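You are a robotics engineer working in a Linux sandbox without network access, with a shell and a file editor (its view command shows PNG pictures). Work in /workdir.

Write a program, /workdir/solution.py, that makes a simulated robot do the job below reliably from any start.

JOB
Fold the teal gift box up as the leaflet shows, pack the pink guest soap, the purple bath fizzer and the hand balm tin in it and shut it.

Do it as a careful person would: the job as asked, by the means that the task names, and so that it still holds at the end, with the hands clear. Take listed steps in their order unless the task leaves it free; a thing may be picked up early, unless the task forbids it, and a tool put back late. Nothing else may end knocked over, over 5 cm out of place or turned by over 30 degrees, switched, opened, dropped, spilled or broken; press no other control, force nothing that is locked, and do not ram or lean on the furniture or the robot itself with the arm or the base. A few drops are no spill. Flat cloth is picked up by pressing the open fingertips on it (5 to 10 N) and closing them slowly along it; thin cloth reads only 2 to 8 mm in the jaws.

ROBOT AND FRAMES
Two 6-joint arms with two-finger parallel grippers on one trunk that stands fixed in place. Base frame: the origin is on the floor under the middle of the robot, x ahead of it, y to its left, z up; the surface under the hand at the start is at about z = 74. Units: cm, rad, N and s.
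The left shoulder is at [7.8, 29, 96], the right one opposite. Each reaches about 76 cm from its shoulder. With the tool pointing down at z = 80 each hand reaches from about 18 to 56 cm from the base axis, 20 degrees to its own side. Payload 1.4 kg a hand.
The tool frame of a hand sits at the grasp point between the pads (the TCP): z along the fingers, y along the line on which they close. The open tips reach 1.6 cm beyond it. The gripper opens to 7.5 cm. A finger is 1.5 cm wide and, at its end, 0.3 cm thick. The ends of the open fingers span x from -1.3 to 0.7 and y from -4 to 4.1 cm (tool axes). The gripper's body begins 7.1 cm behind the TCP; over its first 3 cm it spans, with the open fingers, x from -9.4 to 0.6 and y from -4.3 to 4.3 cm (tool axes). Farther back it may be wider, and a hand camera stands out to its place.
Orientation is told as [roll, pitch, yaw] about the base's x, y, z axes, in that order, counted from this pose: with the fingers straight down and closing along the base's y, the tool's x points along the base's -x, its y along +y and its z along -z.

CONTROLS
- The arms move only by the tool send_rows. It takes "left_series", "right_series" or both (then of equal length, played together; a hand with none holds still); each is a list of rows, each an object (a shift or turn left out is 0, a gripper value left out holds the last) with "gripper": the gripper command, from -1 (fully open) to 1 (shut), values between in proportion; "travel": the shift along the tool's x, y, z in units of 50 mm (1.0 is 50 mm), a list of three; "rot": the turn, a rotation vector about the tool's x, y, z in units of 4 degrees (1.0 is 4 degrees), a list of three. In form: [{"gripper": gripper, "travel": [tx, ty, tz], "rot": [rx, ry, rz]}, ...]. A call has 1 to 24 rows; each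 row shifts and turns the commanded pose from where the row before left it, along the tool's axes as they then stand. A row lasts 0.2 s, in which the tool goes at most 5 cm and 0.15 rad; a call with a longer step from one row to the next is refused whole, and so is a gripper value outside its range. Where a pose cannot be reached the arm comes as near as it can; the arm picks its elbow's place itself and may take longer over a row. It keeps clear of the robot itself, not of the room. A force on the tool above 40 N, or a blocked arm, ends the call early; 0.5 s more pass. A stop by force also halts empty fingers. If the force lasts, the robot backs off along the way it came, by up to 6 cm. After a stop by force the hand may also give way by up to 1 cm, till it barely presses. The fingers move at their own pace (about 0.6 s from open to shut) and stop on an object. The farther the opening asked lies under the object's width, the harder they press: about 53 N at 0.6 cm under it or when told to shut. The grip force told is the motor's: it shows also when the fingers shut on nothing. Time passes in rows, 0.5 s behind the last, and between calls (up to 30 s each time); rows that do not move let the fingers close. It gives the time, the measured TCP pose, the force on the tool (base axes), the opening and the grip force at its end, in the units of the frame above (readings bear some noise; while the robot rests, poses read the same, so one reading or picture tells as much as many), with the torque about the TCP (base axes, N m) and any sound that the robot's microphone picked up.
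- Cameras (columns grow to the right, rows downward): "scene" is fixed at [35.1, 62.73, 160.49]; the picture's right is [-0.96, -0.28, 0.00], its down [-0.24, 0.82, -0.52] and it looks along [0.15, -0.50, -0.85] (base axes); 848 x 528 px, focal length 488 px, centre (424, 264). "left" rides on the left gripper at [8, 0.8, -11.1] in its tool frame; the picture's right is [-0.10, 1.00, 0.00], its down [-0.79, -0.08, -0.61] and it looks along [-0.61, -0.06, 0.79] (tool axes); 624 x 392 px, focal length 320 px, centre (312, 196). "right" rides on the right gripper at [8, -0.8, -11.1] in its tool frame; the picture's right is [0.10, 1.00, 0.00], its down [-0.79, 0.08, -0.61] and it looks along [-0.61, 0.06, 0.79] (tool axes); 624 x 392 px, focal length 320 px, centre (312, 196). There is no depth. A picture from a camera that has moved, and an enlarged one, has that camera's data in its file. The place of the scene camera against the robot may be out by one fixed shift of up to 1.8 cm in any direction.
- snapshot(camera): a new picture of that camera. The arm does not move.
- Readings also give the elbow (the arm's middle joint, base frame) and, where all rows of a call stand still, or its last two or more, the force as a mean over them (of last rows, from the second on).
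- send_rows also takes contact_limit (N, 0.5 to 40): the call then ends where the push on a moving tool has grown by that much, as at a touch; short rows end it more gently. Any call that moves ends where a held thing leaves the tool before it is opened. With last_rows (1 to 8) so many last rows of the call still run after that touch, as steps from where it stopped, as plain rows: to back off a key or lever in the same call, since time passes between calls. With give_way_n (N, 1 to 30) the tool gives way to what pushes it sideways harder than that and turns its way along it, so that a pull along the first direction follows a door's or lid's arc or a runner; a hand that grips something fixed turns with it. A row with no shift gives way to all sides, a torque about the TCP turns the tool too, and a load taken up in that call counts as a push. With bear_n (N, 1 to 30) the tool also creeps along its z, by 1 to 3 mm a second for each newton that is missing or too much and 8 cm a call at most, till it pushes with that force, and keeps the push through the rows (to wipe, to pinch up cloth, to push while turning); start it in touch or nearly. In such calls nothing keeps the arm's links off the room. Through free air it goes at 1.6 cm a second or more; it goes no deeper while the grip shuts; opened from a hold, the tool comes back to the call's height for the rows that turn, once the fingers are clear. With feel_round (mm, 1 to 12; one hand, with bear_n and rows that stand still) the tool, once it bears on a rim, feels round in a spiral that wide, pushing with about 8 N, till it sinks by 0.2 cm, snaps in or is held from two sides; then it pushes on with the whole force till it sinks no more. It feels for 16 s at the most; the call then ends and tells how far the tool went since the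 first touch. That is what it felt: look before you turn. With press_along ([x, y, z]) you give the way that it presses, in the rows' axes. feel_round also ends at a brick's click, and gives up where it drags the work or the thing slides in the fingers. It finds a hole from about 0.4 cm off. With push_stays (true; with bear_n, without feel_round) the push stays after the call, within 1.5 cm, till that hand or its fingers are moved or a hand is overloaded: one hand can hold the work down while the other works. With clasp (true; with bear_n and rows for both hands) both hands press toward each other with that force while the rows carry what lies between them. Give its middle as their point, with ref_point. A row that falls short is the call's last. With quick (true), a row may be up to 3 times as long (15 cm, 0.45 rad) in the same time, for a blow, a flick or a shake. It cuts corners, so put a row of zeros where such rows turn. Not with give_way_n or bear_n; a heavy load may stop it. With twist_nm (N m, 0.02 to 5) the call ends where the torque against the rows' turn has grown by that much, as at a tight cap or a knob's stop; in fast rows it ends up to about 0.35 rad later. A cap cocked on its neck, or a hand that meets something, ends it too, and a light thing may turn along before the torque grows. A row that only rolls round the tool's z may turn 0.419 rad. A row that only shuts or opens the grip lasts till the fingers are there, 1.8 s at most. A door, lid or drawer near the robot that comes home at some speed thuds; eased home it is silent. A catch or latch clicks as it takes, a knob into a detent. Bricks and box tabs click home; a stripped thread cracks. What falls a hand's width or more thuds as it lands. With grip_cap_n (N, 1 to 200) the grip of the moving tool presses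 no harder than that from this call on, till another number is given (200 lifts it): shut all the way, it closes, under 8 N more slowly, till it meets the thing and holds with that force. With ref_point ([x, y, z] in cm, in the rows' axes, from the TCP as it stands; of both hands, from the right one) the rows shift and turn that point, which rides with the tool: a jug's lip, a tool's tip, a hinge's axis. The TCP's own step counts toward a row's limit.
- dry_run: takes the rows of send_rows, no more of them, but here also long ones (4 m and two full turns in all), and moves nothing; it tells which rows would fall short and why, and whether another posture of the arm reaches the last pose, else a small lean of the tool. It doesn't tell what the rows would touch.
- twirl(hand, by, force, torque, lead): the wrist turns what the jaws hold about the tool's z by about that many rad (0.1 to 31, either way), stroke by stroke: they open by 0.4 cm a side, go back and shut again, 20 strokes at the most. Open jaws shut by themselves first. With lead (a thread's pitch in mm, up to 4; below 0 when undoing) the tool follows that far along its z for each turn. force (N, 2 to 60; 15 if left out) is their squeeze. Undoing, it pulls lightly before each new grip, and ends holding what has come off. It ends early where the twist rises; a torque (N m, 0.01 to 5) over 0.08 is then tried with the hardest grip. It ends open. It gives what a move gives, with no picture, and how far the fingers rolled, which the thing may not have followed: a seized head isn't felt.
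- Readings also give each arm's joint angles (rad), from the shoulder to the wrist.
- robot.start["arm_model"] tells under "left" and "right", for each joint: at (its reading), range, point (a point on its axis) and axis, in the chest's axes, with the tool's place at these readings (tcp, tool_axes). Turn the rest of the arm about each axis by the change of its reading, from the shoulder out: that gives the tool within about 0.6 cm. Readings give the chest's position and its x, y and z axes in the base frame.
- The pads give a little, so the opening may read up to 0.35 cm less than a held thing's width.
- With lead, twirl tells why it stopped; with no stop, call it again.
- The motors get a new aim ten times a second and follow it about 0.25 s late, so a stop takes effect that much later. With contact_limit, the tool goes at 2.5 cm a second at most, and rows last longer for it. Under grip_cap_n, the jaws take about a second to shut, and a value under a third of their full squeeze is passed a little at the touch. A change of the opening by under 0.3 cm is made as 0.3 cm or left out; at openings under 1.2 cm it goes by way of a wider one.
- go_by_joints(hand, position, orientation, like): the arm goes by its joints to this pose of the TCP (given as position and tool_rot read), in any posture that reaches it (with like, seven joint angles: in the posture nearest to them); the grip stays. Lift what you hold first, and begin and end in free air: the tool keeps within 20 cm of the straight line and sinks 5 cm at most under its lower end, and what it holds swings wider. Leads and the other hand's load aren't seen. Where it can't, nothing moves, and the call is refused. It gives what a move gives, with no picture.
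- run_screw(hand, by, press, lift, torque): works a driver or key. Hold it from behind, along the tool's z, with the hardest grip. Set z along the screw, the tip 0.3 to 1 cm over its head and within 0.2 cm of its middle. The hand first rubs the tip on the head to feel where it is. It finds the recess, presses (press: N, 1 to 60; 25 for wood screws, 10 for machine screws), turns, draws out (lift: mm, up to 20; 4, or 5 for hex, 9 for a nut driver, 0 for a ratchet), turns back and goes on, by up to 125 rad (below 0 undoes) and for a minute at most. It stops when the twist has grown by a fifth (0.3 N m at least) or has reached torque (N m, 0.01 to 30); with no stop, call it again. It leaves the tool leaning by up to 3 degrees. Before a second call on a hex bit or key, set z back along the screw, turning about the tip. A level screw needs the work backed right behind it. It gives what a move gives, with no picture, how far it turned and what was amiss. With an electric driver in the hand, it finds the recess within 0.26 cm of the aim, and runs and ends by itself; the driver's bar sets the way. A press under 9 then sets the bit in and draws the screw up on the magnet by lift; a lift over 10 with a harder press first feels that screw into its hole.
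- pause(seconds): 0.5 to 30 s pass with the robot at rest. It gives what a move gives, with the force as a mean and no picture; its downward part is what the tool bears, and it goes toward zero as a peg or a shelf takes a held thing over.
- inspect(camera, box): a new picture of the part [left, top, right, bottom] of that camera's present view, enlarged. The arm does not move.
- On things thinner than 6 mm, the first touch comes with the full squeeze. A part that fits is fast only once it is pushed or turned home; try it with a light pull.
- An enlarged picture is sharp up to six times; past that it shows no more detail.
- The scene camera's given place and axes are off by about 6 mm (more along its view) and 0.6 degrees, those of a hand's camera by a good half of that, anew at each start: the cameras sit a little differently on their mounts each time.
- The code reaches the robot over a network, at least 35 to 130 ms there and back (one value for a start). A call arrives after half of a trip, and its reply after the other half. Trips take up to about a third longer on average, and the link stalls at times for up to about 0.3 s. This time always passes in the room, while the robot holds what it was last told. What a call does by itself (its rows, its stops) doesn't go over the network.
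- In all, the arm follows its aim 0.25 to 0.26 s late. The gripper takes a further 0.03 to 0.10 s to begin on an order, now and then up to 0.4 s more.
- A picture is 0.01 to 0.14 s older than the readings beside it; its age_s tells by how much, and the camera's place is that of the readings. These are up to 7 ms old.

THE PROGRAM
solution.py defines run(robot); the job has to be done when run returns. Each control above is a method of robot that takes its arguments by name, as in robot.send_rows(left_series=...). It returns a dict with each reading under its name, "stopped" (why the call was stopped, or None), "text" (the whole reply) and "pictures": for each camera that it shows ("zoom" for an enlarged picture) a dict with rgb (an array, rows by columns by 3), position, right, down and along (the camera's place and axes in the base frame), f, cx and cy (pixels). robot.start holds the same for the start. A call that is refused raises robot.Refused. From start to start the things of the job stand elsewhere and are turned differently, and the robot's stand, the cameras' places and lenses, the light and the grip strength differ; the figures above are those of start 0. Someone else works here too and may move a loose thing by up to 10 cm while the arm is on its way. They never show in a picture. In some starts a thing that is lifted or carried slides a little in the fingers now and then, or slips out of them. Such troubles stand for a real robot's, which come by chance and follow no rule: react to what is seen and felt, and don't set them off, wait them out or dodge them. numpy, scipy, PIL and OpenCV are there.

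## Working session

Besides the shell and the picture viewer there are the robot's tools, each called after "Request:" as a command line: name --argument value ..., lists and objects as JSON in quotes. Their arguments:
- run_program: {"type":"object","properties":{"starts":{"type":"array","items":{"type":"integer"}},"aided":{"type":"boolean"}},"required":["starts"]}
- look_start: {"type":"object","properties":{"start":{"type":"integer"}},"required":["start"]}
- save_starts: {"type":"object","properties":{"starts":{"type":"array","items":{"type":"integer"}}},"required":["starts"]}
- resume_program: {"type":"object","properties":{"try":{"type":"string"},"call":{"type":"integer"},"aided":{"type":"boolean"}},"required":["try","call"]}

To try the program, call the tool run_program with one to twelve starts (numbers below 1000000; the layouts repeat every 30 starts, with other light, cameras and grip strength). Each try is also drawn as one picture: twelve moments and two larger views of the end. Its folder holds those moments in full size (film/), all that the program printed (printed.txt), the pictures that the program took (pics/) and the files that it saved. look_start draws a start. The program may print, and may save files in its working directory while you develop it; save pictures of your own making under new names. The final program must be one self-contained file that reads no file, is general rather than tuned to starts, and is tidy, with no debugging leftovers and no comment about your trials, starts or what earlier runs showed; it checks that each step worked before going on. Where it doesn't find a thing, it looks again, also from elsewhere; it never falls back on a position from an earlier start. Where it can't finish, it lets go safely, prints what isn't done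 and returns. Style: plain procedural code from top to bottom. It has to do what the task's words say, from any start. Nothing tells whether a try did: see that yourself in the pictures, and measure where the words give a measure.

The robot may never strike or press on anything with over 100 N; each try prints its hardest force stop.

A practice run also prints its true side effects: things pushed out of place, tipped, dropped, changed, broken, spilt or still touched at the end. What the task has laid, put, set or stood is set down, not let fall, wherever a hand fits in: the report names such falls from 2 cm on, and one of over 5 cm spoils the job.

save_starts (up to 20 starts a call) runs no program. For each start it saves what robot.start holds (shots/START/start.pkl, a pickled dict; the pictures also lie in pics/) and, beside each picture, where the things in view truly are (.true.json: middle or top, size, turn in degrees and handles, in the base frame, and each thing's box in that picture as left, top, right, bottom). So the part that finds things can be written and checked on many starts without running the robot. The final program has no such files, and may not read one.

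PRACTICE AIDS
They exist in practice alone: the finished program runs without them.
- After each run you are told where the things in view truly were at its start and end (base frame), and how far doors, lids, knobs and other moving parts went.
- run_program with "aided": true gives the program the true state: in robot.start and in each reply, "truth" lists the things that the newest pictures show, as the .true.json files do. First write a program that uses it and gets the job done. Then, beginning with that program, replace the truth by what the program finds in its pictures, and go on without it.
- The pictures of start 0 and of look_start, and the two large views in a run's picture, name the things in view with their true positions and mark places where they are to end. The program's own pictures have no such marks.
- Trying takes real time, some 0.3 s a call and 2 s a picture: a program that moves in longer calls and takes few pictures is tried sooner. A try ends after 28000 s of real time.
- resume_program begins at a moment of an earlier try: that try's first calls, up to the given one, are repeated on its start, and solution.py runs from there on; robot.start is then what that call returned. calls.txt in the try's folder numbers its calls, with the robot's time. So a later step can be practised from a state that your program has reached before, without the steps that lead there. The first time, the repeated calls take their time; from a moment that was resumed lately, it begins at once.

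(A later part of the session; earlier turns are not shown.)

Request:
run_program --starts '[251,249,315,350]' --aided true

```text
start 251: the program ran to its end; ended at 424 s after 211 calls; force stops 0; side effects: none; picture: runs/111_start251/film.png
truly, at the start (base frame, cm): teal gift box middle [52.6, 13.5, 74.1], turned 10.0 degrees; pink guest soap middle [30.8, -21.1, 75.2], turned 98.0 degrees; teal gift box inside top [52.6, 13.7, 74.3], turned 10.0 degrees; purple bath fizzer middle [42.1, -9.0, 75.1], turned -127.0 degrees; hand balm tin middle [39.8, -30.5, 75.0], turned -10.0 degrees; teal gift box left side middle [40.5, 11.3, 74.1], turned to 0.0 degrees (shut 90.0, open 0.0); teal gift box left back ear middle [38.6, 21.9, 74.1], turned to 0.0 degrees (shut 90.0, open 0.0); teal gift box left front ear middle [42.5, 0.8, 74.1], turned to -0.0 degrees (shut 90.0, open 0.0); teal gift box left lid wing middle [37.7, 32.6, 74.1], turned to 0.0 degrees (shut 90.0, open 0.0); teal gift box back wall middle [50.7, 24.2, 74.1], turned to -0.0 degrees (shut 90.0, open 0.0); teal gift box front wall middle [54.6, 2.9, 74.1], turned to -0.0 degrees (shut 90.0, open 0.0); teal gift box wall top middle [55.1, 0.0, 74.1], turned to -0.0 degrees (shut 90.0, open 0.0); teal gift box lid middle [48.8, 34.3, 74.1], turned to 0.0 degrees (shut 90.0, open 0.0); teal gift box inner wall middle [55.6, -2.9, 74.1], turned to -0.0 degrees (shut 90.0, open 0.0); teal gift box right side middle [64.7, 15.8, 74.1], turned to 0.0 degrees (shut 90.0, open 0.0); teal gift box right back ear middle [62.8, 26.3, 74.1], turned to 0.0 degrees (shut 90.0, open 0.0)
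truly, at the end (base frame, cm): teal gift box middle [41.6, 9.6, 74.2], turned 18.0 degrees; pink guest soap middle [33.1, -37.5, 75.2], turned 0.0 degrees; teal gift box inside top [41.6, 9.8, 74.3], turned 18.0 degrees; purple bath fizzer middle [50.7, -35.5, 75.1], turned -142.0 degrees; hand balm tin middle [42.7, -37.7, 75.0], turned -11.0 degrees; teal gift box left back ear middle [27.6, 15.6, 76.9], turned to -41.3 degrees (shut 90.0, open 0.0); teal gift box left front ear middle [33.8, -3.5, 76.9], turned to -41.4 degrees (shut 90.0, open 0.0); teal gift box left lid wing middle [24.4, 26.6, 74.2], turned to 1.4 degrees (shut 90.0, open 0.0); teal gift box left side middle [32.5, 6.7, 76.8], turned to 91.6 degrees (shut 90.0, open 0.0); teal gift box lid middle [35.2, 29.7, 74.1], turned to -0.0 degrees (shut 90.0, open 0.0); teal gift box back wall middle [38.3, 19.9, 74.2], turned to 0.0 degrees (shut 90.0, open 0.0); teal gift box lid flap middle [32.1, 39.1, 74.1], turned to 0.0 degrees (shut 90.0, open 0.0); teal gift box front wall middle [45.0, -0.7, 74.2], turned to 0.0 degrees (shut 90.0, open 0.0); teal gift box wall top middle [45.9, -3.5, 74.2], turned to -0.0 degrees (shut 90.0, open 0.0); teal gift box right back ear middle [49.5, 22.5, 77.0], turned to -45.2 degrees (shut 90.0, open 0.0); teal gift box inner wall middle [46.8, -6.3, 74.2], turned to -0.0 degrees (shut 90.0, open 0.0)
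truly, parts that move: teal gift box left side turns from 90 (shut) to 0 (open) degrees: 0 at the start, 0 to 161.7 on the way, 91.6 at the end; teal gift box left back ear turns from 90 (shut) to 0 (open) degrees: 0 at the start, -78.9 to 0.1 on the way, -41.3 at the end; teal gift box left front ear turns from 90 (shut) to 0 (open) degrees: -0 at the start, -78.9 to -0 on the way, -41.4 at the end; teal gift box left lid wing turns from 90 (shut) to 0 (open) degrees: 0 at the start, 0 to 1.6 on the way, 1.4 at the end; teal gift box back wall turns from 90 (shut) to 0 (open) degrees: -0 at the start, -0 to 1.7 on the way, 0 at the end; teal gift box front wall turns from 90 (shut) to 0 (open) degrees: -0 at the start, -0 to 1.1 on the way, 0 at the end; teal gift box wall top turns from 90 (shut) to 0 (open) degrees: -0 at the start, -0 to -0 on the way, -0 at the end; teal gift box lid turns from 90 (shut) to 0 (open) degrees: 0 at the start, 0 to 0.1 on the way, -0 at the end
Trouble with a side wall: side+ at 138 degrees.
Trouble with a side wall: side+ at 138 degrees.
Trouble with a side wall: side+ at 138 degrees.
Trouble with a side wall: side+ at 138 degrees.
Stopped, since a side wall didn't work. Not done: the side walls, the ears, the front wall, the lid's creases, packing, shutting the box.

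start 249: the program ran to its end; ended at 914 s after 426 calls; force stops 0; side effects: none; picture: runs/111_start249/film.png
truly, at the start (base frame, cm): teal gift box middle [48.1, 11.8, 74.1], turned 18.0 degrees; pink guest soap middle [27.8, -25.7, 75.2], turned 158.0 degrees; teal gift box inside top [48.0, 12.0, 74.3], turned 18.0 degrees; purple bath fizzer middle [37.7, -14.0, 75.1], turned -139.0 degrees; hand balm tin middle [62.2, -19.1, 75.0], turned -160.0 degrees; teal gift box left side middle [36.4, 8.0, 74.1], turned to 0.0 degrees (shut 90.0, open 0.0); teal gift box left back ear middle [33.1, 18.2, 74.1], turned to 0.0 degrees (shut 90.0, open 0.0); teal gift box left front ear middle [39.7, -2.2, 74.1], turned to -0.0 degrees (shut 90.0, open 0.0); teal gift box left lid wing middle [30.8, 28.8, 74.1], turned to 0.0 degrees (shut 90.0, open 0.0); teal gift box back wall middle [44.7, 22.1, 74.1], turned to -0.0 degrees (shut 90.0, open 0.0); teal gift box lid middle [41.6, 31.9, 74.1], turned to 0.0 degrees (shut 90.0, open 0.0); teal gift box front wall middle [51.4, 1.5, 74.1], turned to -0.0 degrees (shut 90.0, open 0.0); teal gift box wall top middle [52.4, -1.3, 74.1], turned to -0.0 degrees (shut 90.0, open 0.0); teal gift box inner wall middle [53.3, -4.1, 74.1], turned to -0.0 degrees (shut 90.0, open 0.0); teal gift box right back ear middle [56.5, 25.9, 74.1], turned to 0.0 degrees (shut 90.0, open 0.0); teal gift box right side middle [59.8, 15.6, 74.1], turned to 0.0 degrees (shut 90.0, open 0.0)
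truly, at the end (base frame, cm): teal gift box left lid wing middle [32.1, -6.4, 77.1], turned to 98.6 degrees (shut 90.0, open 0.0); teal gift box left side middle [31.3, -6.8, 76.8], turned to 89.7 degrees (shut 90.0, open 0.0); teal gift box lid middle [40.9, -5.6, 79.2], turned to 94.2 degrees (shut 90.0, open 0.0); teal gift box left back ear middle [33.8, 1.2, 76.8], turned to 89.5 degrees (shut 90.0, open 0.0); teal gift box wall top middle [41.4, -14.1, 79.4], turned to 93.7 degrees (shut 90.0, open 0.0); teal gift box lid flap middle [41.4, -13.3, 76.7], turned to 85.6 degrees (shut 90.0, open 0.0); teal gift box inner wall middle [41.4, -13.7, 76.8], turned to 85.5 degrees (shut 90.0, open 0.0); teal gift box front wall middle [41.4, -14.5, 76.8], turned to 89.5 degrees (shut 90.0, open 0.0); teal gift box back wall middle [40.5, 2.0, 76.8], turned to 87.8 degrees (shut 90.0, open 0.0); teal gift box right side middle [50.6, -5.7, 76.8], turned to 90.1 degrees (shut 90.0, open 0.0)
truly, parts that move: teal gift box left side turns from 90 (shut) to 0 (open) degrees: 0 at the start, 0 to 161.6 on the way, 89.7 at the end; teal gift box left back ear turns from 90 (shut) to 0 (open) degrees: 0 at the start, -78.9 to 158.9 on the way, 89.5 at the end; teal gift box left front ear turns from 90 (shut) to 0 (open) degrees: -0 at the start, -78.9 to 148.6 on the way, 89.6 at the end; teal gift box left lid wing turns from 90 (shut) to 0 (open) degrees: 0 at the start, 0 to 172 on the way, 98.6 at the end; teal gift box back wall turns from 90 (shut) to 0 (open) degrees: -0 at the start, -1.4 to 90.5 on the way, 87.8 at the end; teal gift box lid turns from 90 (shut) to 0 (open) degrees: 0 at the start, -1.2 to 94.7 on the way, 94.2 at the end; teal gift box front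 wall turns from 90 (shut) to 0 (open) degrees: -0 at the start, -1.1 to 90.5 on the way, 89.5 at the end; teal gift box wall top turns from 90 (shut) to 0 (open) degrees: -0 at the start, -0.1 to 97.6 on the way, 93.7 at the end
The box is folded, packed and shut.

start 315: the program ran to its end; ended at 1107 s after 519 calls; force stops 0; side effects: none; picture: runs/111_start315/film.png
truly, at the start (base frame, cm): teal gift box middle [49.4, 32.4, 74.1], turned 151.0 degrees; pink guest soap middle [51.5, -7.3, 75.2], turned -18.0 degrees; teal gift box inside top [49.3, 32.3, 74.3], turned 151.0 degrees; purple bath fizzer middle [55.6, -17.1, 75.1], turned 145.0 degrees; hand balm tin middle [67.4, 4.8, 75.0], turned 108.0 degrees; teal gift box right lid wing middle [29.2, 19.0, 74.1], turned to 0.0 degrees (shut 90.0, open 0.0); teal gift box right back ear middle [33.4, 28.9, 74.1], turned to 0.0 degrees (shut 90.0, open 0.0); teal gift box lid middle [39.2, 13.9, 74.1], turned to -0.0 degrees (shut 90.0, open 0.0); teal gift box back wall middle [44.2, 22.9, 74.1], turned to -0.0 degrees (shut 90.0, open 0.0); teal gift box lid flap middle [34.4, 5.3, 74.1], turned to 0.0 degrees (shut 90.0, open 0.0); teal gift box right side middle [38.6, 38.4, 74.1], turned to 0.0 degrees (shut 90.0, open 0.0); teal gift box left lid wing middle [48.9, 8.2, 74.1], turned to 0.0 degrees (shut 90.0, open 0.0); teal gift box left back ear middle [55.0, 17.1, 74.1], turned to 0.0 degrees (shut 90.0, open 0.0); teal gift box left side middle [60.2, 26.5, 74.1], turned to -0.0 degrees (shut 90.0, open 0.0); teal gift box right front ear middle [43.8, 47.8, 74.1], turned to -0.0 degrees (shut 90.0, open 0.0); teal gift box front wall middle [54.6, 41.9, 74.1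], turned to -0.0 degrees (shut 90.0, open 0.0)
truly, at the end (base frame, cm): teal gift box left lid wing middle [32.5, -6.5, 77.2], turned to 99.1 degrees (shut 90.0, open 0.0); teal gift box left side middle [31.7, -7.0, 76.8], turned to 89.7 degrees (shut 90.0, open 0.0); teal gift box lid middle [41.4, -5.9, 79.2], turned to 94.1 degrees (shut 90.0, open 0.0); teal gift box left back ear middle [34.4, 1.0, 76.8], turned to 89.5 degrees (shut 90.0, open 0.0); teal gift box wall top middle [41.7, -14.5, 79.5], turned to 88.7 degrees (shut 90.0, open 0.0); teal gift box lid flap middle [41.7, -13.7, 76.7], turned to 85.7 degrees (shut 90.0, open 0.0); teal gift box inner wall middle [41.7, -14.1, 76.9], turned to 90.5 degrees (shut 90.0, open 0.0); teal gift box front wall middle [41.7, -14.8, 76.8], turned to 89.5 degrees (shut 90.0, open 0.0); teal gift box back wall middle [41.1, 1.6, 76.8], turned to 87.8 degrees (shut 90.0, open 0.0); teal gift box right side middle [51.1, -6.3, 76.8], turned to 89.7 degrees (shut 90.0, open 0.0)
truly, parts that move: teal gift box right lid wing turns from 90 (shut) to 0 (open) degrees: 0 at the start, 0 to 172 on the way, 99 at the end; teal gift box right back ear turns from 90 (shut) to 0 (open) degrees: 0 at the start, -78.9 to 118.8 on the way, 89.5 at the end; teal gift box lid turns from 90 (shut) to 0 (open) degrees: -0 at the start, -1.1 to 94.6 on the way, 94.1 at the end; teal gift box back wall turns from 90 (shut) to 0 (open) degrees: -0 at the start, -2 to 90.5 on the way, 87.8 at the end; teal gift box lid flap turns from 90 (shut) to 0 (open) degrees: 0 at the start, 0 to 131.6 on the way, 85.7 at the end; teal gift box right side turns from 90 (shut) to 0 (open) degrees: 0 at the start, 0 to 161.5 on the way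, 89.7 at the end; teal gift box left lid wing turns from 90 (shut) to 0 (open) degrees: 0 at the start, 0 to 172 on the way, 99.1 at the end; teal gift box left back ear turns from 90 (shut) to 0 (open) degrees: 0 at the start, -78.9 to 147.7 on the way, 89.5 at the end
Trouble with the front wall: the inner wall didn't come down.
The box is folded, packed and shut.

start 350: the program ran to its end; ended at 1144 s after 555 calls; force stops 0; side effects: none; picture: runs/111_start350/film.png
truly, at the start (base frame, cm): teal gift box middle [41.7, 17.9, 74.1], turned -4.0 degrees; pink guest soap middle [69.2, -14.9, 75.2], turned -91.0 degrees; teal gift box inside top [41.7, 18.0, 74.3], turned -4.0 degrees; purple bath fizzer middle [50.2, -19.8, 75.1], turned -136.0 degrees; hand balm tin middle [59.8, -9.0, 75.0], turned -117.0 degrees; teal gift box left side middle [29.4, 18.8, 74.1], turned to 0.0 degrees (shut 90.0, open 0.0); teal gift box back wall middle [42.5, 28.7, 74.1], turned to -0.0 degrees (shut 90.0, open 0.0); teal gift box left back ear middle [30.2, 29.5, 74.1], turned to 0.0 degrees (shut 90.0, open 0.0); teal gift box front wall middle [40.9, 7.1, 74.1], turned to -0.0 degrees (shut 90.0, open 0.0); teal gift box left front ear middle [28.6, 8.0, 74.1], turned to -0.0 degrees (shut 90.0, open 0.0); teal gift box wall top middle [40.7, 4.1, 74.1], turned to -0.0 degrees (shut 90.0, open 0.0); teal gift box right side middle [54.0, 17.0, 74.1], turned to 0.0 degrees (shut 90.0, open 0.0); teal gift box inner wall middle [40.5, 1.1, 74.1], turned to -0.0 degrees (shut 90.0, open 0.0); teal gift box right back ear middle [54.7, 27.7, 74.1], turned to 0.0 degrees (shut 90.0, open 0.0); teal gift box lid middle [43.2, 38.9, 74.1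], turned to 0.0 degrees (shut 90.0, open 0.0); teal gift box right front ear middle [53.2, 6.2, 74.1], turned to -0.0 degrees (shut 90.0, open 0.0)
truly, at the end (base frame, cm): teal gift box left lid wing middle [33.0, -6.3, 77.1], turned to 98.5 degrees (shut 90.0, open 0.0); teal gift box left side middle [32.2, -6.8, 76.8], turned to 89.7 degrees (shut 90.0, open 0.0); teal gift box lid middle [41.8, -5.5, 79.1], turned to 94.6 degrees (shut 90.0, open 0.0); teal gift box left back ear middle [34.7, 1.2, 76.8], turned to 89.5 degrees (shut 90.0, open 0.0); teal gift box wall top middle [42.3, -14.0, 79.5], turned to 89.2 degrees (shut 90.0, open 0.0); teal gift box inner wall middle [42.3, -13.6, 76.9], turned to 90.1 degrees (shut 90.0, open 0.0); teal gift box lid flap middle [42.3, -13.2, 76.6], turned to 85.1 degrees (shut 90.0, open 0.0); teal gift box front wall middle [42.4, -14.4, 76.8], turned to 89.5 degrees (shut 90.0, open 0.0); teal gift box back wall middle [41.4, 2.1, 76.8], turned to 87.8 degrees (shut 90.0, open 0.0); teal gift box right side middle [51.5, -5.6, 76.8], turned to 89.9 degrees (shut 90.0, open 0.0)
truly, parts that move: teal gift box left side turns from 90 (shut) to 0 (open) degrees: 0 at the start, 0 to 161.5 on the way, 89.7 at the end; teal gift box back wall turns from 90 (shut) to 0 (open) degrees: -0 at the start, -0.6 to 90.5 on the way, 87.8 at the end; teal gift box left back ear turns from 90 (shut) to 0 (open) degrees: 0 at the start, -78.9 to 151.2 on the way, 89.5 at the end; teal gift box front wall turns from 90 (shut) to 0 (open) degrees: -0 at the start, -0.7 to 90.5 on the way, 89.5 at the end; teal gift box left front ear turns from 90 (shut) to 0 (open) degrees: -0 at the start, -78.9 to 148.2 on the way,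 89.6 at the end; teal gift box wall top turns from 90 (shut) to 0 (open) degrees: -0 at the start, -0.1 to 97.1 on the way, 89.2 at the end; teal gift box right side turns from 90 (shut) to 0 (open) degrees: 0 at the start, 0 to 161.5 on the way, 89.9 at the end; teal gift box inner wall turns from 90 (shut) to 0 (open) degrees: -0 at the start, -1.3 to 110.2 on the way, 90.1 at the end
Trouble with the tin: it isn't where it was.
Trouble with the front wall: the inner wall didn't come down.
Trouble with the front wall: the inner wall didn't come down.
Trouble with the front wall: the inner wall didn't come down.
The box is folded, packed and shut.
```

```bash
cd /workdir && ls -d runs/* | tail -6 && wc -l src/*.py && cat src/i_fold.py
```

```text
runs/109_start250
runs/110_start249
runs/111_start249
runs/111_start251
runs/111_start315
runs/111_start350
  180 src/a_core.py
   93 src/b_model.py
  162 src/c_vis.py
  206 src/d_move.py
  133 src/e_cal.py
  115 src/f_look.py
  172 src/g_table.py
  258 src/h_things.py
  428 src/i_fold.py
  105 src/j_main.py
 1852 total


# ---------------------------------------------------------------- handling the card

def way(rig, hand, point, rot, push=NO_PUSH, width=None, tip=None):
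    """A waypoint from the fingertip's place, the tool's axes and the force in the box frame."""
    return rig["box"] @ tool_at(point, rot, rig["tip"][hand] if tip is None else tip), rig["box"][:3, :3] @ push, width


def tip_now(rig, hand):
    return apply(inv(rig["box"]) @ actual(rig, hand), rig["tip"][hand])


def spoke(out, angle):
    """Direction of a panel that has turned up from the direction `out`, and the direction in which it turns on."""
    c, s = heading(angle)[:2]
    return out * c + UP * s, UP * c - out * s


def leaning_out(rig, hand, point, rot, tip):
    """The tool's axes in the box frame, leant away from the shoulder as far as it takes to reach the point."""
    away = bearing(apply(rig["box"], point)[:2] - SHOULDER[hand]) - yaw_of(rig["box"])
    for lean in range(0, 28, 3):
        if reaches(rig, hand, rig["box"] @ tool_at(point, swing(rot, lean, away), tip)):
            return swing(rot, lean, away)
    return rot


def hold_down(rig, hand, at, rot, force):
    """Presses a point of the blank onto the table with the shut fingertips."""
    point = np.array([*at, 0.3])
    name = next(name for name, panel in PANELS.items() if inside(point[None, :2], panel["outline"]))
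    rig["tip"][hand] = low_corner(rot)
    rot = leaning_out(rig, hand, point, rot, rig["tip"][hand])
    transit(rig, {hand: way(rig, hand, apply(panel_poses(rig["folds"])[name], point) + 1.5 * UP, rot, width=0),
                  other(hand): lookout(rig, other(hand), 28, HOME[other(hand)][1] - 14 * SIDE[hand])})
    glide(rig, {hand: [way(rig, hand, point + 0.4 * UP, rot), way(rig, hand, point, rot), way(rig, hand, point, rot, -force * UP)]}, 0.8)
    if abs(tip_now(rig, hand)[2] - 0.3) > 1.2:
        raise RuntimeError("the card isn't held down")


def arc(rig, hand, centre, out, radius, rot, angles, forces):
    """Waypoints on which a fingertip pushes a panel round its crease."""
    path = []
    for t in np.linspace(0, 1, int(abs(angles[1] - angles[0]) / 12) + 2)[1:]:
        along, onward = spoke(out, np.interp(t, (0, 1), angles))
        path.append(way(rig, hand, centre + along * radius - onward * THICK / 2, rot, onward * np.interp(t, (0, 1), forces)))
    return path


def catch_edge(rig, hand, edge, out, rot, width, push):
    """Sets the inside of one open finger against an edge of the card. Gives the fingertip's place."""
    rig["tip"][hand] = low_corner(rot, width / 2 * np.sign(rot[:, 1] @ out))
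    flat = edge[2] < 1.4
    start = edge + 1.8 * out - (edge[2] + 0.17 if flat else 0.9) * UP
    transit(rig, {hand: way(rig, hand, start + 1.8 * UP, rot, width=width)})
    if not flat:
        glide(rig, {hand: [way(rig, hand, start, rot), way(rig, hand, start - 1.8 * out, rot)]}, 1)
        return tip_now(rig, hand)
    glide(rig, {hand: [way(rig, hand, start, rot), way(rig, hand, start, rot, -3 * UP)]}, 0.46)
    down = tip_now(rig, hand)
    past = np.r_[(edge - 1.2 * out)[:2], down[2]]
    weight = -2.5 * UP * (on_table(rig, apply(rig["box"], edge)) > 0)
    glide(rig, {hand: [way(rig, hand, down, rot, weight - 2 * out), way(rig, hand, past, rot, weight - 2.5 * out)]}, 0.8)
    for share, force in ((0.6, 3), (0.4, 3), (0, 2.8), (-0.4, 2.5), (-0.8, 2.5), (0.6, push)):
        if force == push or (down - tip_now(rig, hand)) @ out < 1.1:          # a tip that sticks to the table is eased
            glide(rig, {hand: [way(rig, hand, (*tip_now(rig, hand)[:2], down[2]), rot, share * weight - force * out)]}, 0.8)
    if abs((tip_now(rig, hand) - edge) @ out) > 1.2:
        raise RuntimeError("the finger missed the card's edge")
    return tip_now(rig, hand)


def raise_panel(rig, hand, name, crease, length, rot, width, push, radius):
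    """Takes a panel by its free edge and turns it up. Gives a point of its crease, its direction when flat, and the tool's axes."""
    out, begin = cross(PANELS[name]["axis"], UP) * -1, max(rig["folds"][name], 0)
    centre = np.array([*crease, THICK / 2])
    side = np.sign(rot[:, 1] @ out)
    rot = leaning_out(rig, hand, centre + (length + 1.8) * out, rot, low_corner(rot, width / 2 * side))
    if begin < 20:
        centre, begin = catch_edge(rig, hand, centre + length * out, out, rot, width, push) - length * out, 0
    else:
        catch_edge(rig, hand, centre + length * spoke(out, min(begin, 80))[0], out, rot, width, push)
    path = []
    for angle in (5, 10, 15, 20, 20, 30, 35, 35, 50, 60, 70, 80):
        along, onward = spoke(out, angle)
        late = np.clip((angle - 35) / 45, 0, 1)
        opening = width + late * (2.5 - width)
        force = onward * push / 5 * min(0.3 + angle / 4, 4.5 - late) - along * push * np.clip((60 - angle) / 40, 0, 1)
        tip = low_corner(rot, opening / 2 * side)
        if angle >= min(begin, 80):
            path.append(way(rig, hand, centre + along * (length + late * (radius - length)), rot, force, opening, tip))
    glide(rig, {hand: path}, 0.6)
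    rig["tip"][hand] = tip
    return np.r_[centre[:2], 0.2], out, rot


def tip_angle(rig, hand, centre, out):
    """How far the fingertip has come round a crease."""
    offset = tip_now(rig, hand) - centre
    return 90 - bearing((offset[2], offset @ out))


def push_over(rig, hand, centre, out, radius, rot, goal):
    """Pushes a raised panel on round its crease in short steps, each from where the fingertip has got to."""
    angle, push = tip_angle(rig, hand, centre, out), 0
    for _ in range(16):
        before, angle = angle, tip_angle(rig, hand, centre, out)
        force = felt(rig, hand) @ rig["box"][:3, :3] @ spoke(out, angle)[1]
        if angle > goal - 5 or force > 9:
            return
        along, onward = spoke(out, min(angle + 65 / radius, goal + 3))
        push = 2.5 if angle > before + 30 else max(force, 2.5, (push + 1) * (angle < before + 4))
        glide(rig, {hand: [way(rig, hand, centre + radius * along, rot, push * onward)]}, 1.5)


def pinch_pose(folds, name, point, into, camera):
    """Tool pose in the box frame that has a panel between its fingers. `point`, the fingers' direction
    `into` and the side that the camera is on are given on the flat blank."""
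    z = heading(into)
    x = cross(UP, z) * np.sign(cross(UP, z)[:2] @ camera)
    return panel_poses(folds)[name] @ pose(np.stack([x, cross(z, x), z], axis=1), (*point, THICK / 2))


def pinch(rig, hand, T, force):
    rig["tip"][hand] = TIP
    transit(rig, {hand: plain(backed(T, 4), 4.5)})
    glide(rig, {hand: [plain(T)]}, 1.5)
    if not 0.1 < grip(rig, hand, 0, grip_cap_n=force) < 0.7:
        raise RuntimeError("the card isn't in the fingers")


def pinch_side(rig, hand, side, v, lean):
    """Takes a side wall. Gives the tool's pose in the box frame."""
    name = "side" + "+-"[side < 0]
    held = pinch_pose({**rig["folds"], name: 89}, name, (14.4 * side, v), 90 + side * (90 + lean * SIDE[hand]), (0, SIDE[hand]))
    pinch(rig, hand, rig["box"] @ held, 25)
    return held


def drag_once(rig, goal):
    y = (rig["box"][1, 3], goal[1, 3])
    hand = "left" if sum(y) > 0 else "right"
    make_room(rig, hand, min(y) if hand == "left" else max(y))
    held = pinch_side(rig, hand, -1, 2, 34 if rig["folds"]["back"] > 8 else 20)
    try:
        glide(rig, {hand: [plain(blend(rig["box"], goal, t) @ held) for t in np.linspace(0, 1, 5)]}, 1.2)
    finally:
        now = actual(rig, hand) @ inv(held)
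        rig["box"] = flat_pose(*now[:2, 3], yaw_of(now))
    let_go(rig, hand)


def drag_box(rig, goal):
    """Draws the box by its near side wall till it is at its place."""
    for _ in range(4):
        if misplacement(rig["box"], goal) < 0.8:
            return
        carry_out(rig, "moving the box", lambda: drag_once(rig, goal), {})
    raise RuntimeError("the box didn't come to its place")


def break_crease(rig, name, holder, at, rot, side):
    """Holds a panel down and tips the rest of the box up, so that the panel's edge stays a little off the table."""
    hand = other(holder)
    hold_down(rig, holder, at, rot, 16)
    held = pinch_side(rig, hand, side, *((2, 46) if name == "flap" else (5, 40)))
    angles = np.r_[np.linspace(0, 37, 5), 37, 37, np.linspace(37, 0, 5)]
    glide(rig, {hand: [(rig["box"] @ hinge(name, -a) @ held, 0.8 * UP * (k < 7), None) for k, a in enumerate(angles)]})
    let_go(rig, hand)


# ---------------------------------------------------------------- the leaflet's steps

def tip_blank(rig, side):
    """Holds one side wall down and lifts the blank's other edge, which starts that wall's crease."""
    hand = "left" if side < 0 else "right"
    out, face = heading(90 + 90 * side), 180 + 90 * side
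    hold_down(rig, other(hand), (11.5 * side, 1.5 - side / 2), aim(face + 180, 20, face), 12)
    edge, rot = np.array([-14.9 * side, 1.5 - 3.5 * side, THICK / 2]), swing(aim(face, 30, face + 180), 8, 90 - 90 * side)
    rot = leaning_out(rig, hand, edge + 1.8 * out, rot, low_corner(rot, 3.75 * np.sign(rot[:, 1] @ out)))
    centre = catch_edge(rig, hand, edge, out, rot, 7.5, 4.5) - 24.55 * out
    path = []
    for angle, lift in ((1, 0.5), (5, 0.8), (15, 1.2), (30, 1.2), (30, 1.2), (30, 1.2), (15, 0.6), (4, 0)):
        along, onward = spoke(out, angle)
        path.append(way(rig, hand, centre + 24.55 * along, rot, lift * onward - 4.5 * along))
    glide(rig, {hand: path}, 1.1)
    glide(rig, {hand: [way(rig, hand, tip_now(rig, hand) + 1.5 * out, rot)]}, 1)


def fold_side(rig, side):
    """Turns a side wall up and presses it far over, so that it springs back to upright."""
    if side < 0:
        hand, rot, width = "right", swing(aim(270, 30, 90), 15, 0), 4
        hold_down(rig, "left", (3, 2), swing(aim(90, 35, 270), 20, 180), 20)
    else:
        hand, rot, width = "left", swing(aim(90, 25, 270), 10, 180), 7
        hold_down(rig, "right", (-2, 1), swing(aim(270, 20, 90), 30, 0), 20)
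    centre, out, rot = raise_panel(rig, hand, "side" + "+-"[side < 0], (9.65 * side, 3 * side), 5.25, rot, width, 5, 4.1)
    push_over(rig, hand, centre, out, 4.2, rot, 130)
    for force, rows in ((12, 1), (17, 1), (21, 1), (25, 1), (25, 5)):
        along, onward = spoke(out, min(tip_angle(rig, hand, centre, out) + 5, 163))
        glide(rig, {hand: [way(rig, hand, centre + 4.3 * along, rot, force * unit(onward - 0.3 * UP))] * rows}, 0.8)
    glide(rig, {hand: arc(rig, hand, centre, out, 4.3, rot, (150, 140), (3, 3))
                + arc(rig, hand, centre, out, 4.3, rot, (140, 75), (2, 0))}, 1)


def fold_ear(rig, side, end):
    """Twists an ear far inward and holds it there a moment, so that it springs back to square."""
    hand, wall = "left" if end > 0 else "right", "side" + "+-"[side < 0]
    name = ("back" if end > 0 else "front") + " ear" + wall[-1]

    def held(angle, wall_angle=88):
        point, into = ((14.85, 12.1 * end), 180 + 6 * end) if side > 0 else ((-14.4, 10.9 * end), 0)
        return rig["box"] @ pinch_pose({wall: wall_angle, name: angle}, name, point, into, (0, end * side))

    hold_down(rig, other(hand), (3, -16.7 * end), aim(180 + 90 * end, 35, 180 - 90 * end), 12)
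    now = held(rig["folds"][name], rig["folds"][wall])
    for begin in rig["folds"][name] + np.arange(0, 80, 4):
        if best_joints(rig, hand, backed(pose(held(begin)[:3, :3], now[:3, 3]), 2))[1] < 0.3:
            break
    pinch(rig, hand, pose(held(begin)[:3, :3], now[:3, 3]), 20)
    glide(rig, {hand: [plain(held(a)) for a in np.r_[np.arange(begin, 160, 14), [162] * 8, np.linspace(160, 90, 6)]]}, 1.5)
    let_go(rig, hand, 2.5)


def raise_front(rig):
    """Pushes the inner wall up and over, which takes the front wall and its top along. The right hand stays on it, open."""
    hand, folds, rot = "right", rig["folds"], swing(aim(180, 25, 90), 8, 0)

    def on_inner(front, v, gap, moment=0):
        T = panel_poses({**folds, "front": front})["inner"]
        point = apply(T, (1.5 - front / 23, v, -gap))
        lever = max(3, (PANELS["front"]["crease"] - point) @ T[:3, 1])
        return way(rig, hand, (*point[:2], max(point[2], 0.6)), rot, T[:3, 2] * moment / lever + T[:3, 1] * moment / 14, 0)

    rig["tip"][hand] = TIP
    begin = folds["front"]
    start = on_inner(begin, -22 if begin < 25 else -18.5, 3)
    transit(rig, {hand: plain(raised(start[0], 2), 0)})
    glide(rig, {hand: [start, on_inner(begin, -17.4, 1.5)]
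                + [on_inner(a, np.interp(a, (50, 84), (-17.4, -16.2)), 0, 22) for a in np.linspace(min(begin + 8, 80), 84, 8)]}, 1)
    top, up, rot = np.array([-2, -8.15, 5.43]), tip_now(rig, hand), aim(180, 14, 0)
    radius, begin = np.linalg.norm((up - top)[1:]), bearing((top[1] - up[1], up[2] - top[2])) % 360
    push = 3 * spoke(heading(270), begin)[1]
    glide(rig, {hand: [way(rig, hand, up, rot, push), way(rig, hand, up, rot, push, 7.5, low_corner(rot, 3.8))]}, 0.6)
    rig["tip"][hand] = low_corner(rot, 4)
    radius = np.clip(radius, 2, 4)
    glide(rig, {hand: arc(rig, hand, top, heading(270), radius, rot, (min(begin, 165), 175), (22 / radius, 34 / radius))}, 1)


def straddle_front(rig):
    """Raises a front wall that has sprung back with its top bent: one finger behind it, the other over the inner wall."""
    hand, tilted, level = "right", swing(aim(180, 20, 90), 8, 0), aim(180, 14, 0)
    path = [way(rig, hand, (-2.4, v, z), rot, np.array([0, push, -press]), width, low_corner(rot, -width / 2))
            for v, z, rot, push, press, width in ((-13.5, 6, tilted, 0, 0, 7.5), (-13, 3, tilted, 0, 0, 7.5), (-11, 3, tilted, 0, 0, 7.5),
                                                  (-8.3, 4.4, tilted, 5.5, 0, 7.5), (-8.3, 4.4, tilted, 5.5, 0, 3.7),
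                                                  (-8.3, 4.4, level, 5.5, 3, 3.7), (-8.3, 3.4, level, 1.5, 6, 3.7))]
    rig["tip"][hand] = low_corner(tilted, -3.75)
    transit(rig, {hand: path[0]})
    glide(rig, {hand: path[1:]}, 0.7)


def roll_front(rig):
    """Raises the front wall, rolls its top over the ears and pinches the inner wall against it."""
    hand, rot = "right", aim(180, 14, 0)
    curled = rig["folds"]["front"] > 25 and rig["folds"]["top"] + rig["folds"]["inner"] > 85
    hold_down(rig, "left", (2, 2), aim(90, 40, 270), 22)
    (straddle_front if curled else raise_front)(rig)
    retreat(rig, "left", 12)
    for angle, force in ((5, 11), (30, 12), (50, 12), (65, 10), (72, 5), (72, 0))[2 * curled:]:
        v, z = (3.5 + angle / 90) * heading(-angle)[:2] + (-7.3, 5.5)
        width = v + 8.3 + np.interp(angle, (0, 72), (1, 0))
        rig["tip"][hand] = low_corner(rot, width / 2)
        try:
            glide(rig, {hand: [way(rig, hand, (-2.4, v, z), rot, -force * UP, width)]}, 0.5, grip_cap_n=55)
        except RuntimeError:                  # the card gives way between the jaws
            stay(rig)
    down = tip_now(rig, hand)
    rig["tip"][hand] = low_corner(rot)
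    glide(rig, {hand: [way(rig, hand, (down[0], -7.8, down[2]), rot, width=0)] * 3})


def press_top(rig, v, force):
    """Presses on the top of the double wall, with the fingertips set askew so that one of them meets it."""
    hand, rot = "right", aim(240, 5, 0)
    rig["tip"][hand] = TIP
    transit(rig, {hand: way(rig, hand, (0, v, 7), rot, width=2), "left": lookout(rig, "left", 26, 28)})
    glide(rig, {hand: [way(rig, hand, (0, v, 5.6), rot, -share * force * UP) for share in (0, 1, 1, 1, 1)]}, 0.8)
    glide(rig, {hand: [way(rig, hand, (0, v, 5.6), rot), way(rig, hand, (0, v, 9), rot)]}, 1.5)


def fold_front(rig):
    """Makes the double wall and, holding it lightly, pushes down on it till the inner wall's tabs click."""
    hand, rot = "right", aim(180, 14, 0)
    if rig["folds"]["front"] < 78:
        rig["clicks"] = 0
        roll_front(rig)
    else:
        rig["tip"][hand] = low_corner(rot)
        transit(rig, {hand: way(rig, hand, (0, -7.8, 7), rot, width=5)})
        glide(rig, {hand: [way(rig, hand, (0, -7.8, 2), rot)]}, 1.2)
    if not 0.7 < grip(rig, hand, 0, grip_cap_n=55) < 1.3:
        raise RuntimeError("the inner wall didn't come down")
    at = tip_now(rig, hand)[:2]
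    for force, squeeze in ((6, 7), (12, 7), (16, 7), (20, 7), (24, 7), (28, 7), (28, 5)):
        glide(rig, {hand: [way(rig, hand, (*at, tip_now(rig, hand)[2]), rot, -force * UP)] * 3}, 0.8, grip_cap_n=squeeze)
        if rig["clicks"] >= 2:
            break
    glide(rig, {hand: [plain(actual(rig, hand))]})
    let_go(rig, hand)
    press_top(rig, at[1], np.clip(force + 4, 25, 28))
    if rig["clicks"] < 2:
        raise RuntimeError("the tabs didn't click")


def fold_back(rig):
    """Holds the lid down and tips the tray up against the back wall; the tray then stays hanging."""
    hand, rot, path = "right", aim(180, 30, 90), []
    hold_down(rig, "left", (0, 16), aim(90, 35, 270), 20)
    rig["tip"][hand] = TIP
    for angle, lift, push, radius in [(0, 0, 0, 19), (0, 0, 0, 16.9), (0, 0.5, 5, 16.9), (0, 0.5, 5, 16.9)] + [
            (a, 1.7, 5, 16.9) for a in (5, 15, 30, 45, 60, 75, 92, 92, 92)] + [(70, 0.5, 3, 16.9), (50, 0, 2, 16.9), (48, 0, 0, 19)]:
        along, onward = spoke(heading(270), angle + 11.6)
        path.append(way(rig, hand, PANELS["back"]["crease"] + radius * along, rot, lift * onward - push * along, 0))
    transit(rig, {hand: path[0]})
    glide(rig, {hand: path[1:]}, 1.3)
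    retreat(rig, hand, 5)


def fold_lid_panel(rig, name):
    """Bends a wing or the flap of the lid. The flap keeps some spring, which later holds the lid shut."""
    hand, side = "left", -PANELS[name]["axis"][1]
    crease, rot = (((9.2 * side, 24.2), swing(aim(90, 36, 270), 12 if side > 0 else -7, 180)) if side else
                   ((3, 28.8), swing(aim(180, 25, 270), 8, 0)))
    hold_down(rig, "right", (2 if side < 0 else -1, 19), aim(180, 32, 90), 22)
    centre, out, rot = raise_panel(rig, hand, name, crease, 4.4, rot, 7, 5.5 if side else 6.5, 3.1)
    push_over(rig, hand, centre, out, 3.3, rot, 152 if side else 125)
    if side:
        glide(rig, {hand: [way(rig, hand, centre - 3 * out + 0.4 * UP, rot, -force * UP) for force in [4] + [10] * 16 + [3]]}, 1)
    glide(rig, {hand: arc(rig, hand, centre, out, 3.2, rot, (165, 82) if side else (125, 55), (2, 0))}, 1)


def set_tray_down(rig):
    """Rocks the hanging tray back onto its floor, which lifts the lid."""
    hand = "right"
    held = pinch_side(rig, hand, -1, 2, 35)
    glide(rig, {hand: [plain(rig["box"] @ hinge("back", a) @ held) for a in np.linspace(0, rig["folds"]["back"], 5)]}, 2)
    let_go(rig, hand)


def lid_angle(rig):
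    """How far the lid leans over the tray, from where the left fingertips are on it."""
    return tip_angle(rig, "left", LID_CREASE, heading(90)) - 86.5


def on_lid(rig, radius, angle, force, outward=0.0):
    along, onward = spoke(heading(90), 90 + angle)
    return way(rig, "left", LID_CREASE + radius * along - 0.45 * onward, aim(180, 45, 270), force * onward + outward * along)


def raise_lid(rig):
    """The left hand brings the lid over, while the right stops the tray: one finger on the table, one at the front wall."""
    left, brace, back = aim(180, 45, 270), aim(180, 55, 90), heading(90)
    upper, stop = TIP + (0, 2.3 * np.sign(brace[2, 1]), 0), np.array([0, -10.6, 0])
    rig["tip"] = {"left": TIP, "right": upper * (1, -1, 1)}
    begin, bend = rig["folds"]["back"], rig["folds"]["lid"]

    def behind(angle, gap, moment):
        T = panel_poses({"back": angle, "lid": bend})["lid"]
        point = apply(T, (0, np.interp(angle + bend, (55, 88, 100), (26.4, 20.2, 15.5)), -gap))
        return way(rig, "left", point, left, T[:3, 2] * moment / max(4.5, (point - PANELS["back"]["crease"]) @ T[:3, 1]), 0)

    start = behind(begin, min(4, begin / 7), 0)
    transit(rig, {"left": plain(pose(None, 6 * rig["box"][:3, 1] + UP) @ start[0], 0),
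                  "right": way(rig, "right", stop + (0, -2, 2), brace, width=4)})
    glide(rig, {"left": [start], "right": [way(rig, "right", stop + 0.6 * UP, brace), way(rig, "right", stop, brace),
                                           way(rig, "right", stop, brace, back - 12 * UP)]}, 1.3)
    glide(rig, {"left": [behind(angle, 0, 24) for angle in np.linspace(begin, 88, 12)]}, 1.5)
    if bend > 25:
        glide(rig, {"left": [on_lid(rig, 6.2, 58, 2, 2)]}, 1)
    push_over(rig, "left", LID_CREASE, back, 6.2, left, 148)
    for force in (2, 1, 0):               # a lid that has sunk too far is let up again
        if lid_angle(rig) > 65:
            glide(rig, {"left": [on_lid(rig, 6.2, 58, force)]}, 0.8)
    front, before = apply(inv(rig["box"]) @ actual(rig, "right"), upper)[1], tip_now(rig, "left")[1]
    glide(rig, {"right": [way(rig, "right", stop, brace)] + [way(rig, "right", stop + (0, -2, 2), brace)] * 4}, 1.5)
    rig["box"] = rig["box"] @ pose(None, np.clip(front + 8.3 + tip_now(rig, "left")[1] - before, -2.5, 1) * back)


def tuck_flap(rig):
    """The right hand bends the flap in behind the front wall by its edge, while the left presses the lid down."""
    right, back = aim(180, 25, 90), heading(90)
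    raise_lid(rig)
    begin = np.clip(lid_angle(rig), 57, 68)
    radius = np.clip(np.linalg.norm((tip_now(rig, "left") - LID_CREASE)[1:]), 5, 6.5)

    def on_flap(angle, bend, force, below):
        edge = LID_CREASE + 15.3 * spoke(back, 90 + angle)[0] + 4.45 * spoke(back, 90 + angle + bend)[0]
        return way(rig, "right", edge - 0.45 * back - below * UP, right, force * back)

    rig["tip"]["right"] = TIP
    glide(rig, {"right": [way(rig, "right", (0, -14, 6), aim(180, 45, 90), width=0), on_flap(begin, 20, 0, 3.5)]}, 1.5)
    glide(rig, {"right": [on_flap(begin, 53, 0, 1), on_flap(min(begin, 66), 72, 2.5, 1)]}, 0.8)
    for angle, bend, force, below in ((min(begin, 63), 95, 4.5, 1), (63, 112, 5, 1), (67, 110, 5, 1), (72, 108, 5, 0.9),
                                      (76, 106, 5, 0), (80, 104, 4.5, -0.7), (82, 102, 4, -1)):
        glide(rig, {"right": [on_flap(angle, bend, force, below)],
                    "left": [on_lid(rig, radius, angle, 4.3 + 0.35 * (angle - 62), 0.3 * force)]}, 0.8)
    for force in (14, 17, 20):            # the flap's edge may cling to the finger
        if lid_angle(rig) < 76:
            glide(rig, {"left": [on_lid(rig, radius, 82, force)]}, 0.8)
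    glide(rig, {"right": [way(rig, "right", (0, -8, 8), right), way(rig, "right", (0, -12, 9), right)]}, 1.5)
    glide(rig, {"left": [on_lid(rig, radius, angle, 14) for angle in (85, 90, 90)]}, 0.8)


def shut_lid(rig):
    """With the flap tucked in, the right hand presses the lid home near its front edge and feels how low it gets."""
    rot, spot = aim(180, 25, 90), np.array([0, -4.3, 5.2])
    if rig["folds"]["lid"] < 80:
        tuck_flap(rig)
    rig["tip"]["right"] = TIP
    transit(rig, {"right": way(rig, "right", spot + 5 * UP, rot, width=0)})
    glide(rig, {"right": [way(rig, "right", spot, rot, -force * UP) for force in (0, 12, 12)]}, 0.8)
    height = tip_now(rig, "right")[2]
    for hand in ("right", "left"):
        if actual(rig, hand)[2, 3] < TABLE + 12:
            retreat(rig, hand, 12)
    if height > spot[2] + 1:
        raise RuntimeError("it didn't go home")
```

```bash
cd /workdir && cat sm.sh st.sh && ls runs/111_start350 | head -50 && grep -v "^ " runs/111_start350/log.txt | cut -c1-200 | sed -n 1,140p
```

```text
#!/bin/bash
# short summary of a run: troubles, misses, big look errors
n=$(ls -d /workdir/runs/* | tail -1 | xargs basename | cut -d_ -f1); n=${1:-$n}
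python3 - $n <<'P'
import sys,glob,re,os
for d in sorted(glob.glob(f'/workdir/runs/{sys.argv[1]}*')):
    print('==',d.split('/')[-1]); cp='0'; vals=[]; ags=[]
    if not os.path.exists(d+'/log.txt'): print(open(d+'/printed.txt').read()); continue
    L=open(d+'/log.txt').read().split('\n')
    for l in L:
        if l.startswith('CP'): cp=l.split()[1]+'@'+l.split()[3]
        elif l.startswith('box'): print(' ',l.split(' dq')[0])
        elif l.startswith('!!') or 'MISS' in l or 'FAILED' in l or ('STOP' in l and not(cp[:3]=='4.2' and 'left the' in l)) or ('SOUND' in l and 'click' not in l): print('  ',cp,re.sub(r'; the commanded.*','',l)[:150])
        m=re.match(r' look(\d+) .*ag([\d.]+)(?: err\[(\S+) (\S+)\] (\S+))?(.*)',l)
        if m:
            ags.append(float(m[2]))
            if m[3] and (abs(float(m[3]))>1 or abs(float(m[4]))>1 or abs(float(m[5]))>3): print('  ',cp,l[:120])
            vals+=[v for v in m[6].split() if not v.startswith(('top','inner')) and not(cp[0]=='2' and v[:2] in('fe','be'))]
    print('   strokes',sum('stroke' in l for l in L),'agmin',min(ags,default=0),' '.join(vals))
    if 'Traceback' in open(d+'/printed.txt').read(): print(open(d+'/printed.txt').read()[-600:])
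P
#!/bin/bash
# st.sh RUN CP [lines]
grep -A${3:-14} "^CP $2 " /workdir/runs/$1/steps.txt | cut -c1-170
calls.txt
cp_1.0.pkl
cp_2.0.pkl
cp_2.1.pkl
cp_2.2.pkl
cp_2.3.pkl
cp_2.4.pkl
cp_3.0.pkl
cp_3.1.pkl
cp_3.2.pkl
cp_3.3.pkl
cp_3.4.pkl
cp_4.0.pkl
cp_4.1.pkl
cp_4.2.pkl
cp_5.0.pkl
cp_5.1.pkl
cp_5.2.pkl
cp_5.3.pkl
cp_5.4.pkl
cp_5.5.pkl
cp_5.6.pkl
cp_5.7.pkl
cp_6.0.pkl
cp_7.0.pkl
cp_7.1.pkl
film
film.png
log.txt
look_053.pkl
look_094.pkl
look_100.pkl
look_106.pkl
look_112.pkl
look_124.pkl
look_137.pkl
look_158.pkl
look_168.pkl
look_190.pkl
look_203.pkl
look_215.pkl
look_225.pkl
look_238.pkl
look_250.pkl
look_261.pkl
look_283.pkl
look_309.pkl
look_318.pkl
look_342.pkl
look_351.pkl
box [41.3 18.1] -5 off [-0.4 0.2 -0.6] edge 28.4 6.5 dq [0.3 0. 0.2 1.1 2.5 2.3] [-0.6 0.6 0. 1.1 -0.7 0.8] misfit 5.7 14 [6.5 28.2 147.3] [96.5 -57.2 4.7]
CP 1.0 call 34 t60 clear_table
!! Trouble with the tin: it isn't where it was.
CP 2.0 call 91 t176 fold_sides
CP 2.1 call 112 t215 starting a side's crease
CP 2.2 call 124 t243 starting a side's crease
CP 2.3 call 137 t272 a side wall
CP 2.4 call 158 t311 a side wall
CP 3.0 call 190 t370 fold_ears
CP 3.1 call 190 t370 an ear
CP 3.2 call 203 t405 an ear
CP 3.3 call 215 t437 an ear
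CP 3.4 call 238 t495 an ear
CP 4.0 call 250 t527 fold_front_wall
CP 4.1 call 250 t527 starting the front crease
CP 4.2 call 261 t555 the front wall
!! Trouble with the front wall: the inner wall didn't come down.
!! Trouble with the front wall: the inner wall didn't come down.
!! Trouble with the front wall: the inner wall didn't come down.
CP 5.0 call 380 t780 fold_lid
CP 5.1 call 380 t780 starting a crease of the lid
CP 5.2 call 391 t808 starting a crease of the lid
CP 5.3 call 402 t836 starting a crease of the lid
CP 5.4 call 413 t864 the back wall
CP 5.5 call 422 t892 a wing
CP 5.6 call 441 t931 a wing
CP 5.7 call 469 t987 the flap
CP 6.0 call 491 t1033 pack
CP 7.0 call 526 t1098 shut
CP 7.1 call 526 t1098 the lid
!! The box is folded, packed and shut.
END wall 2256 cpu 30
```

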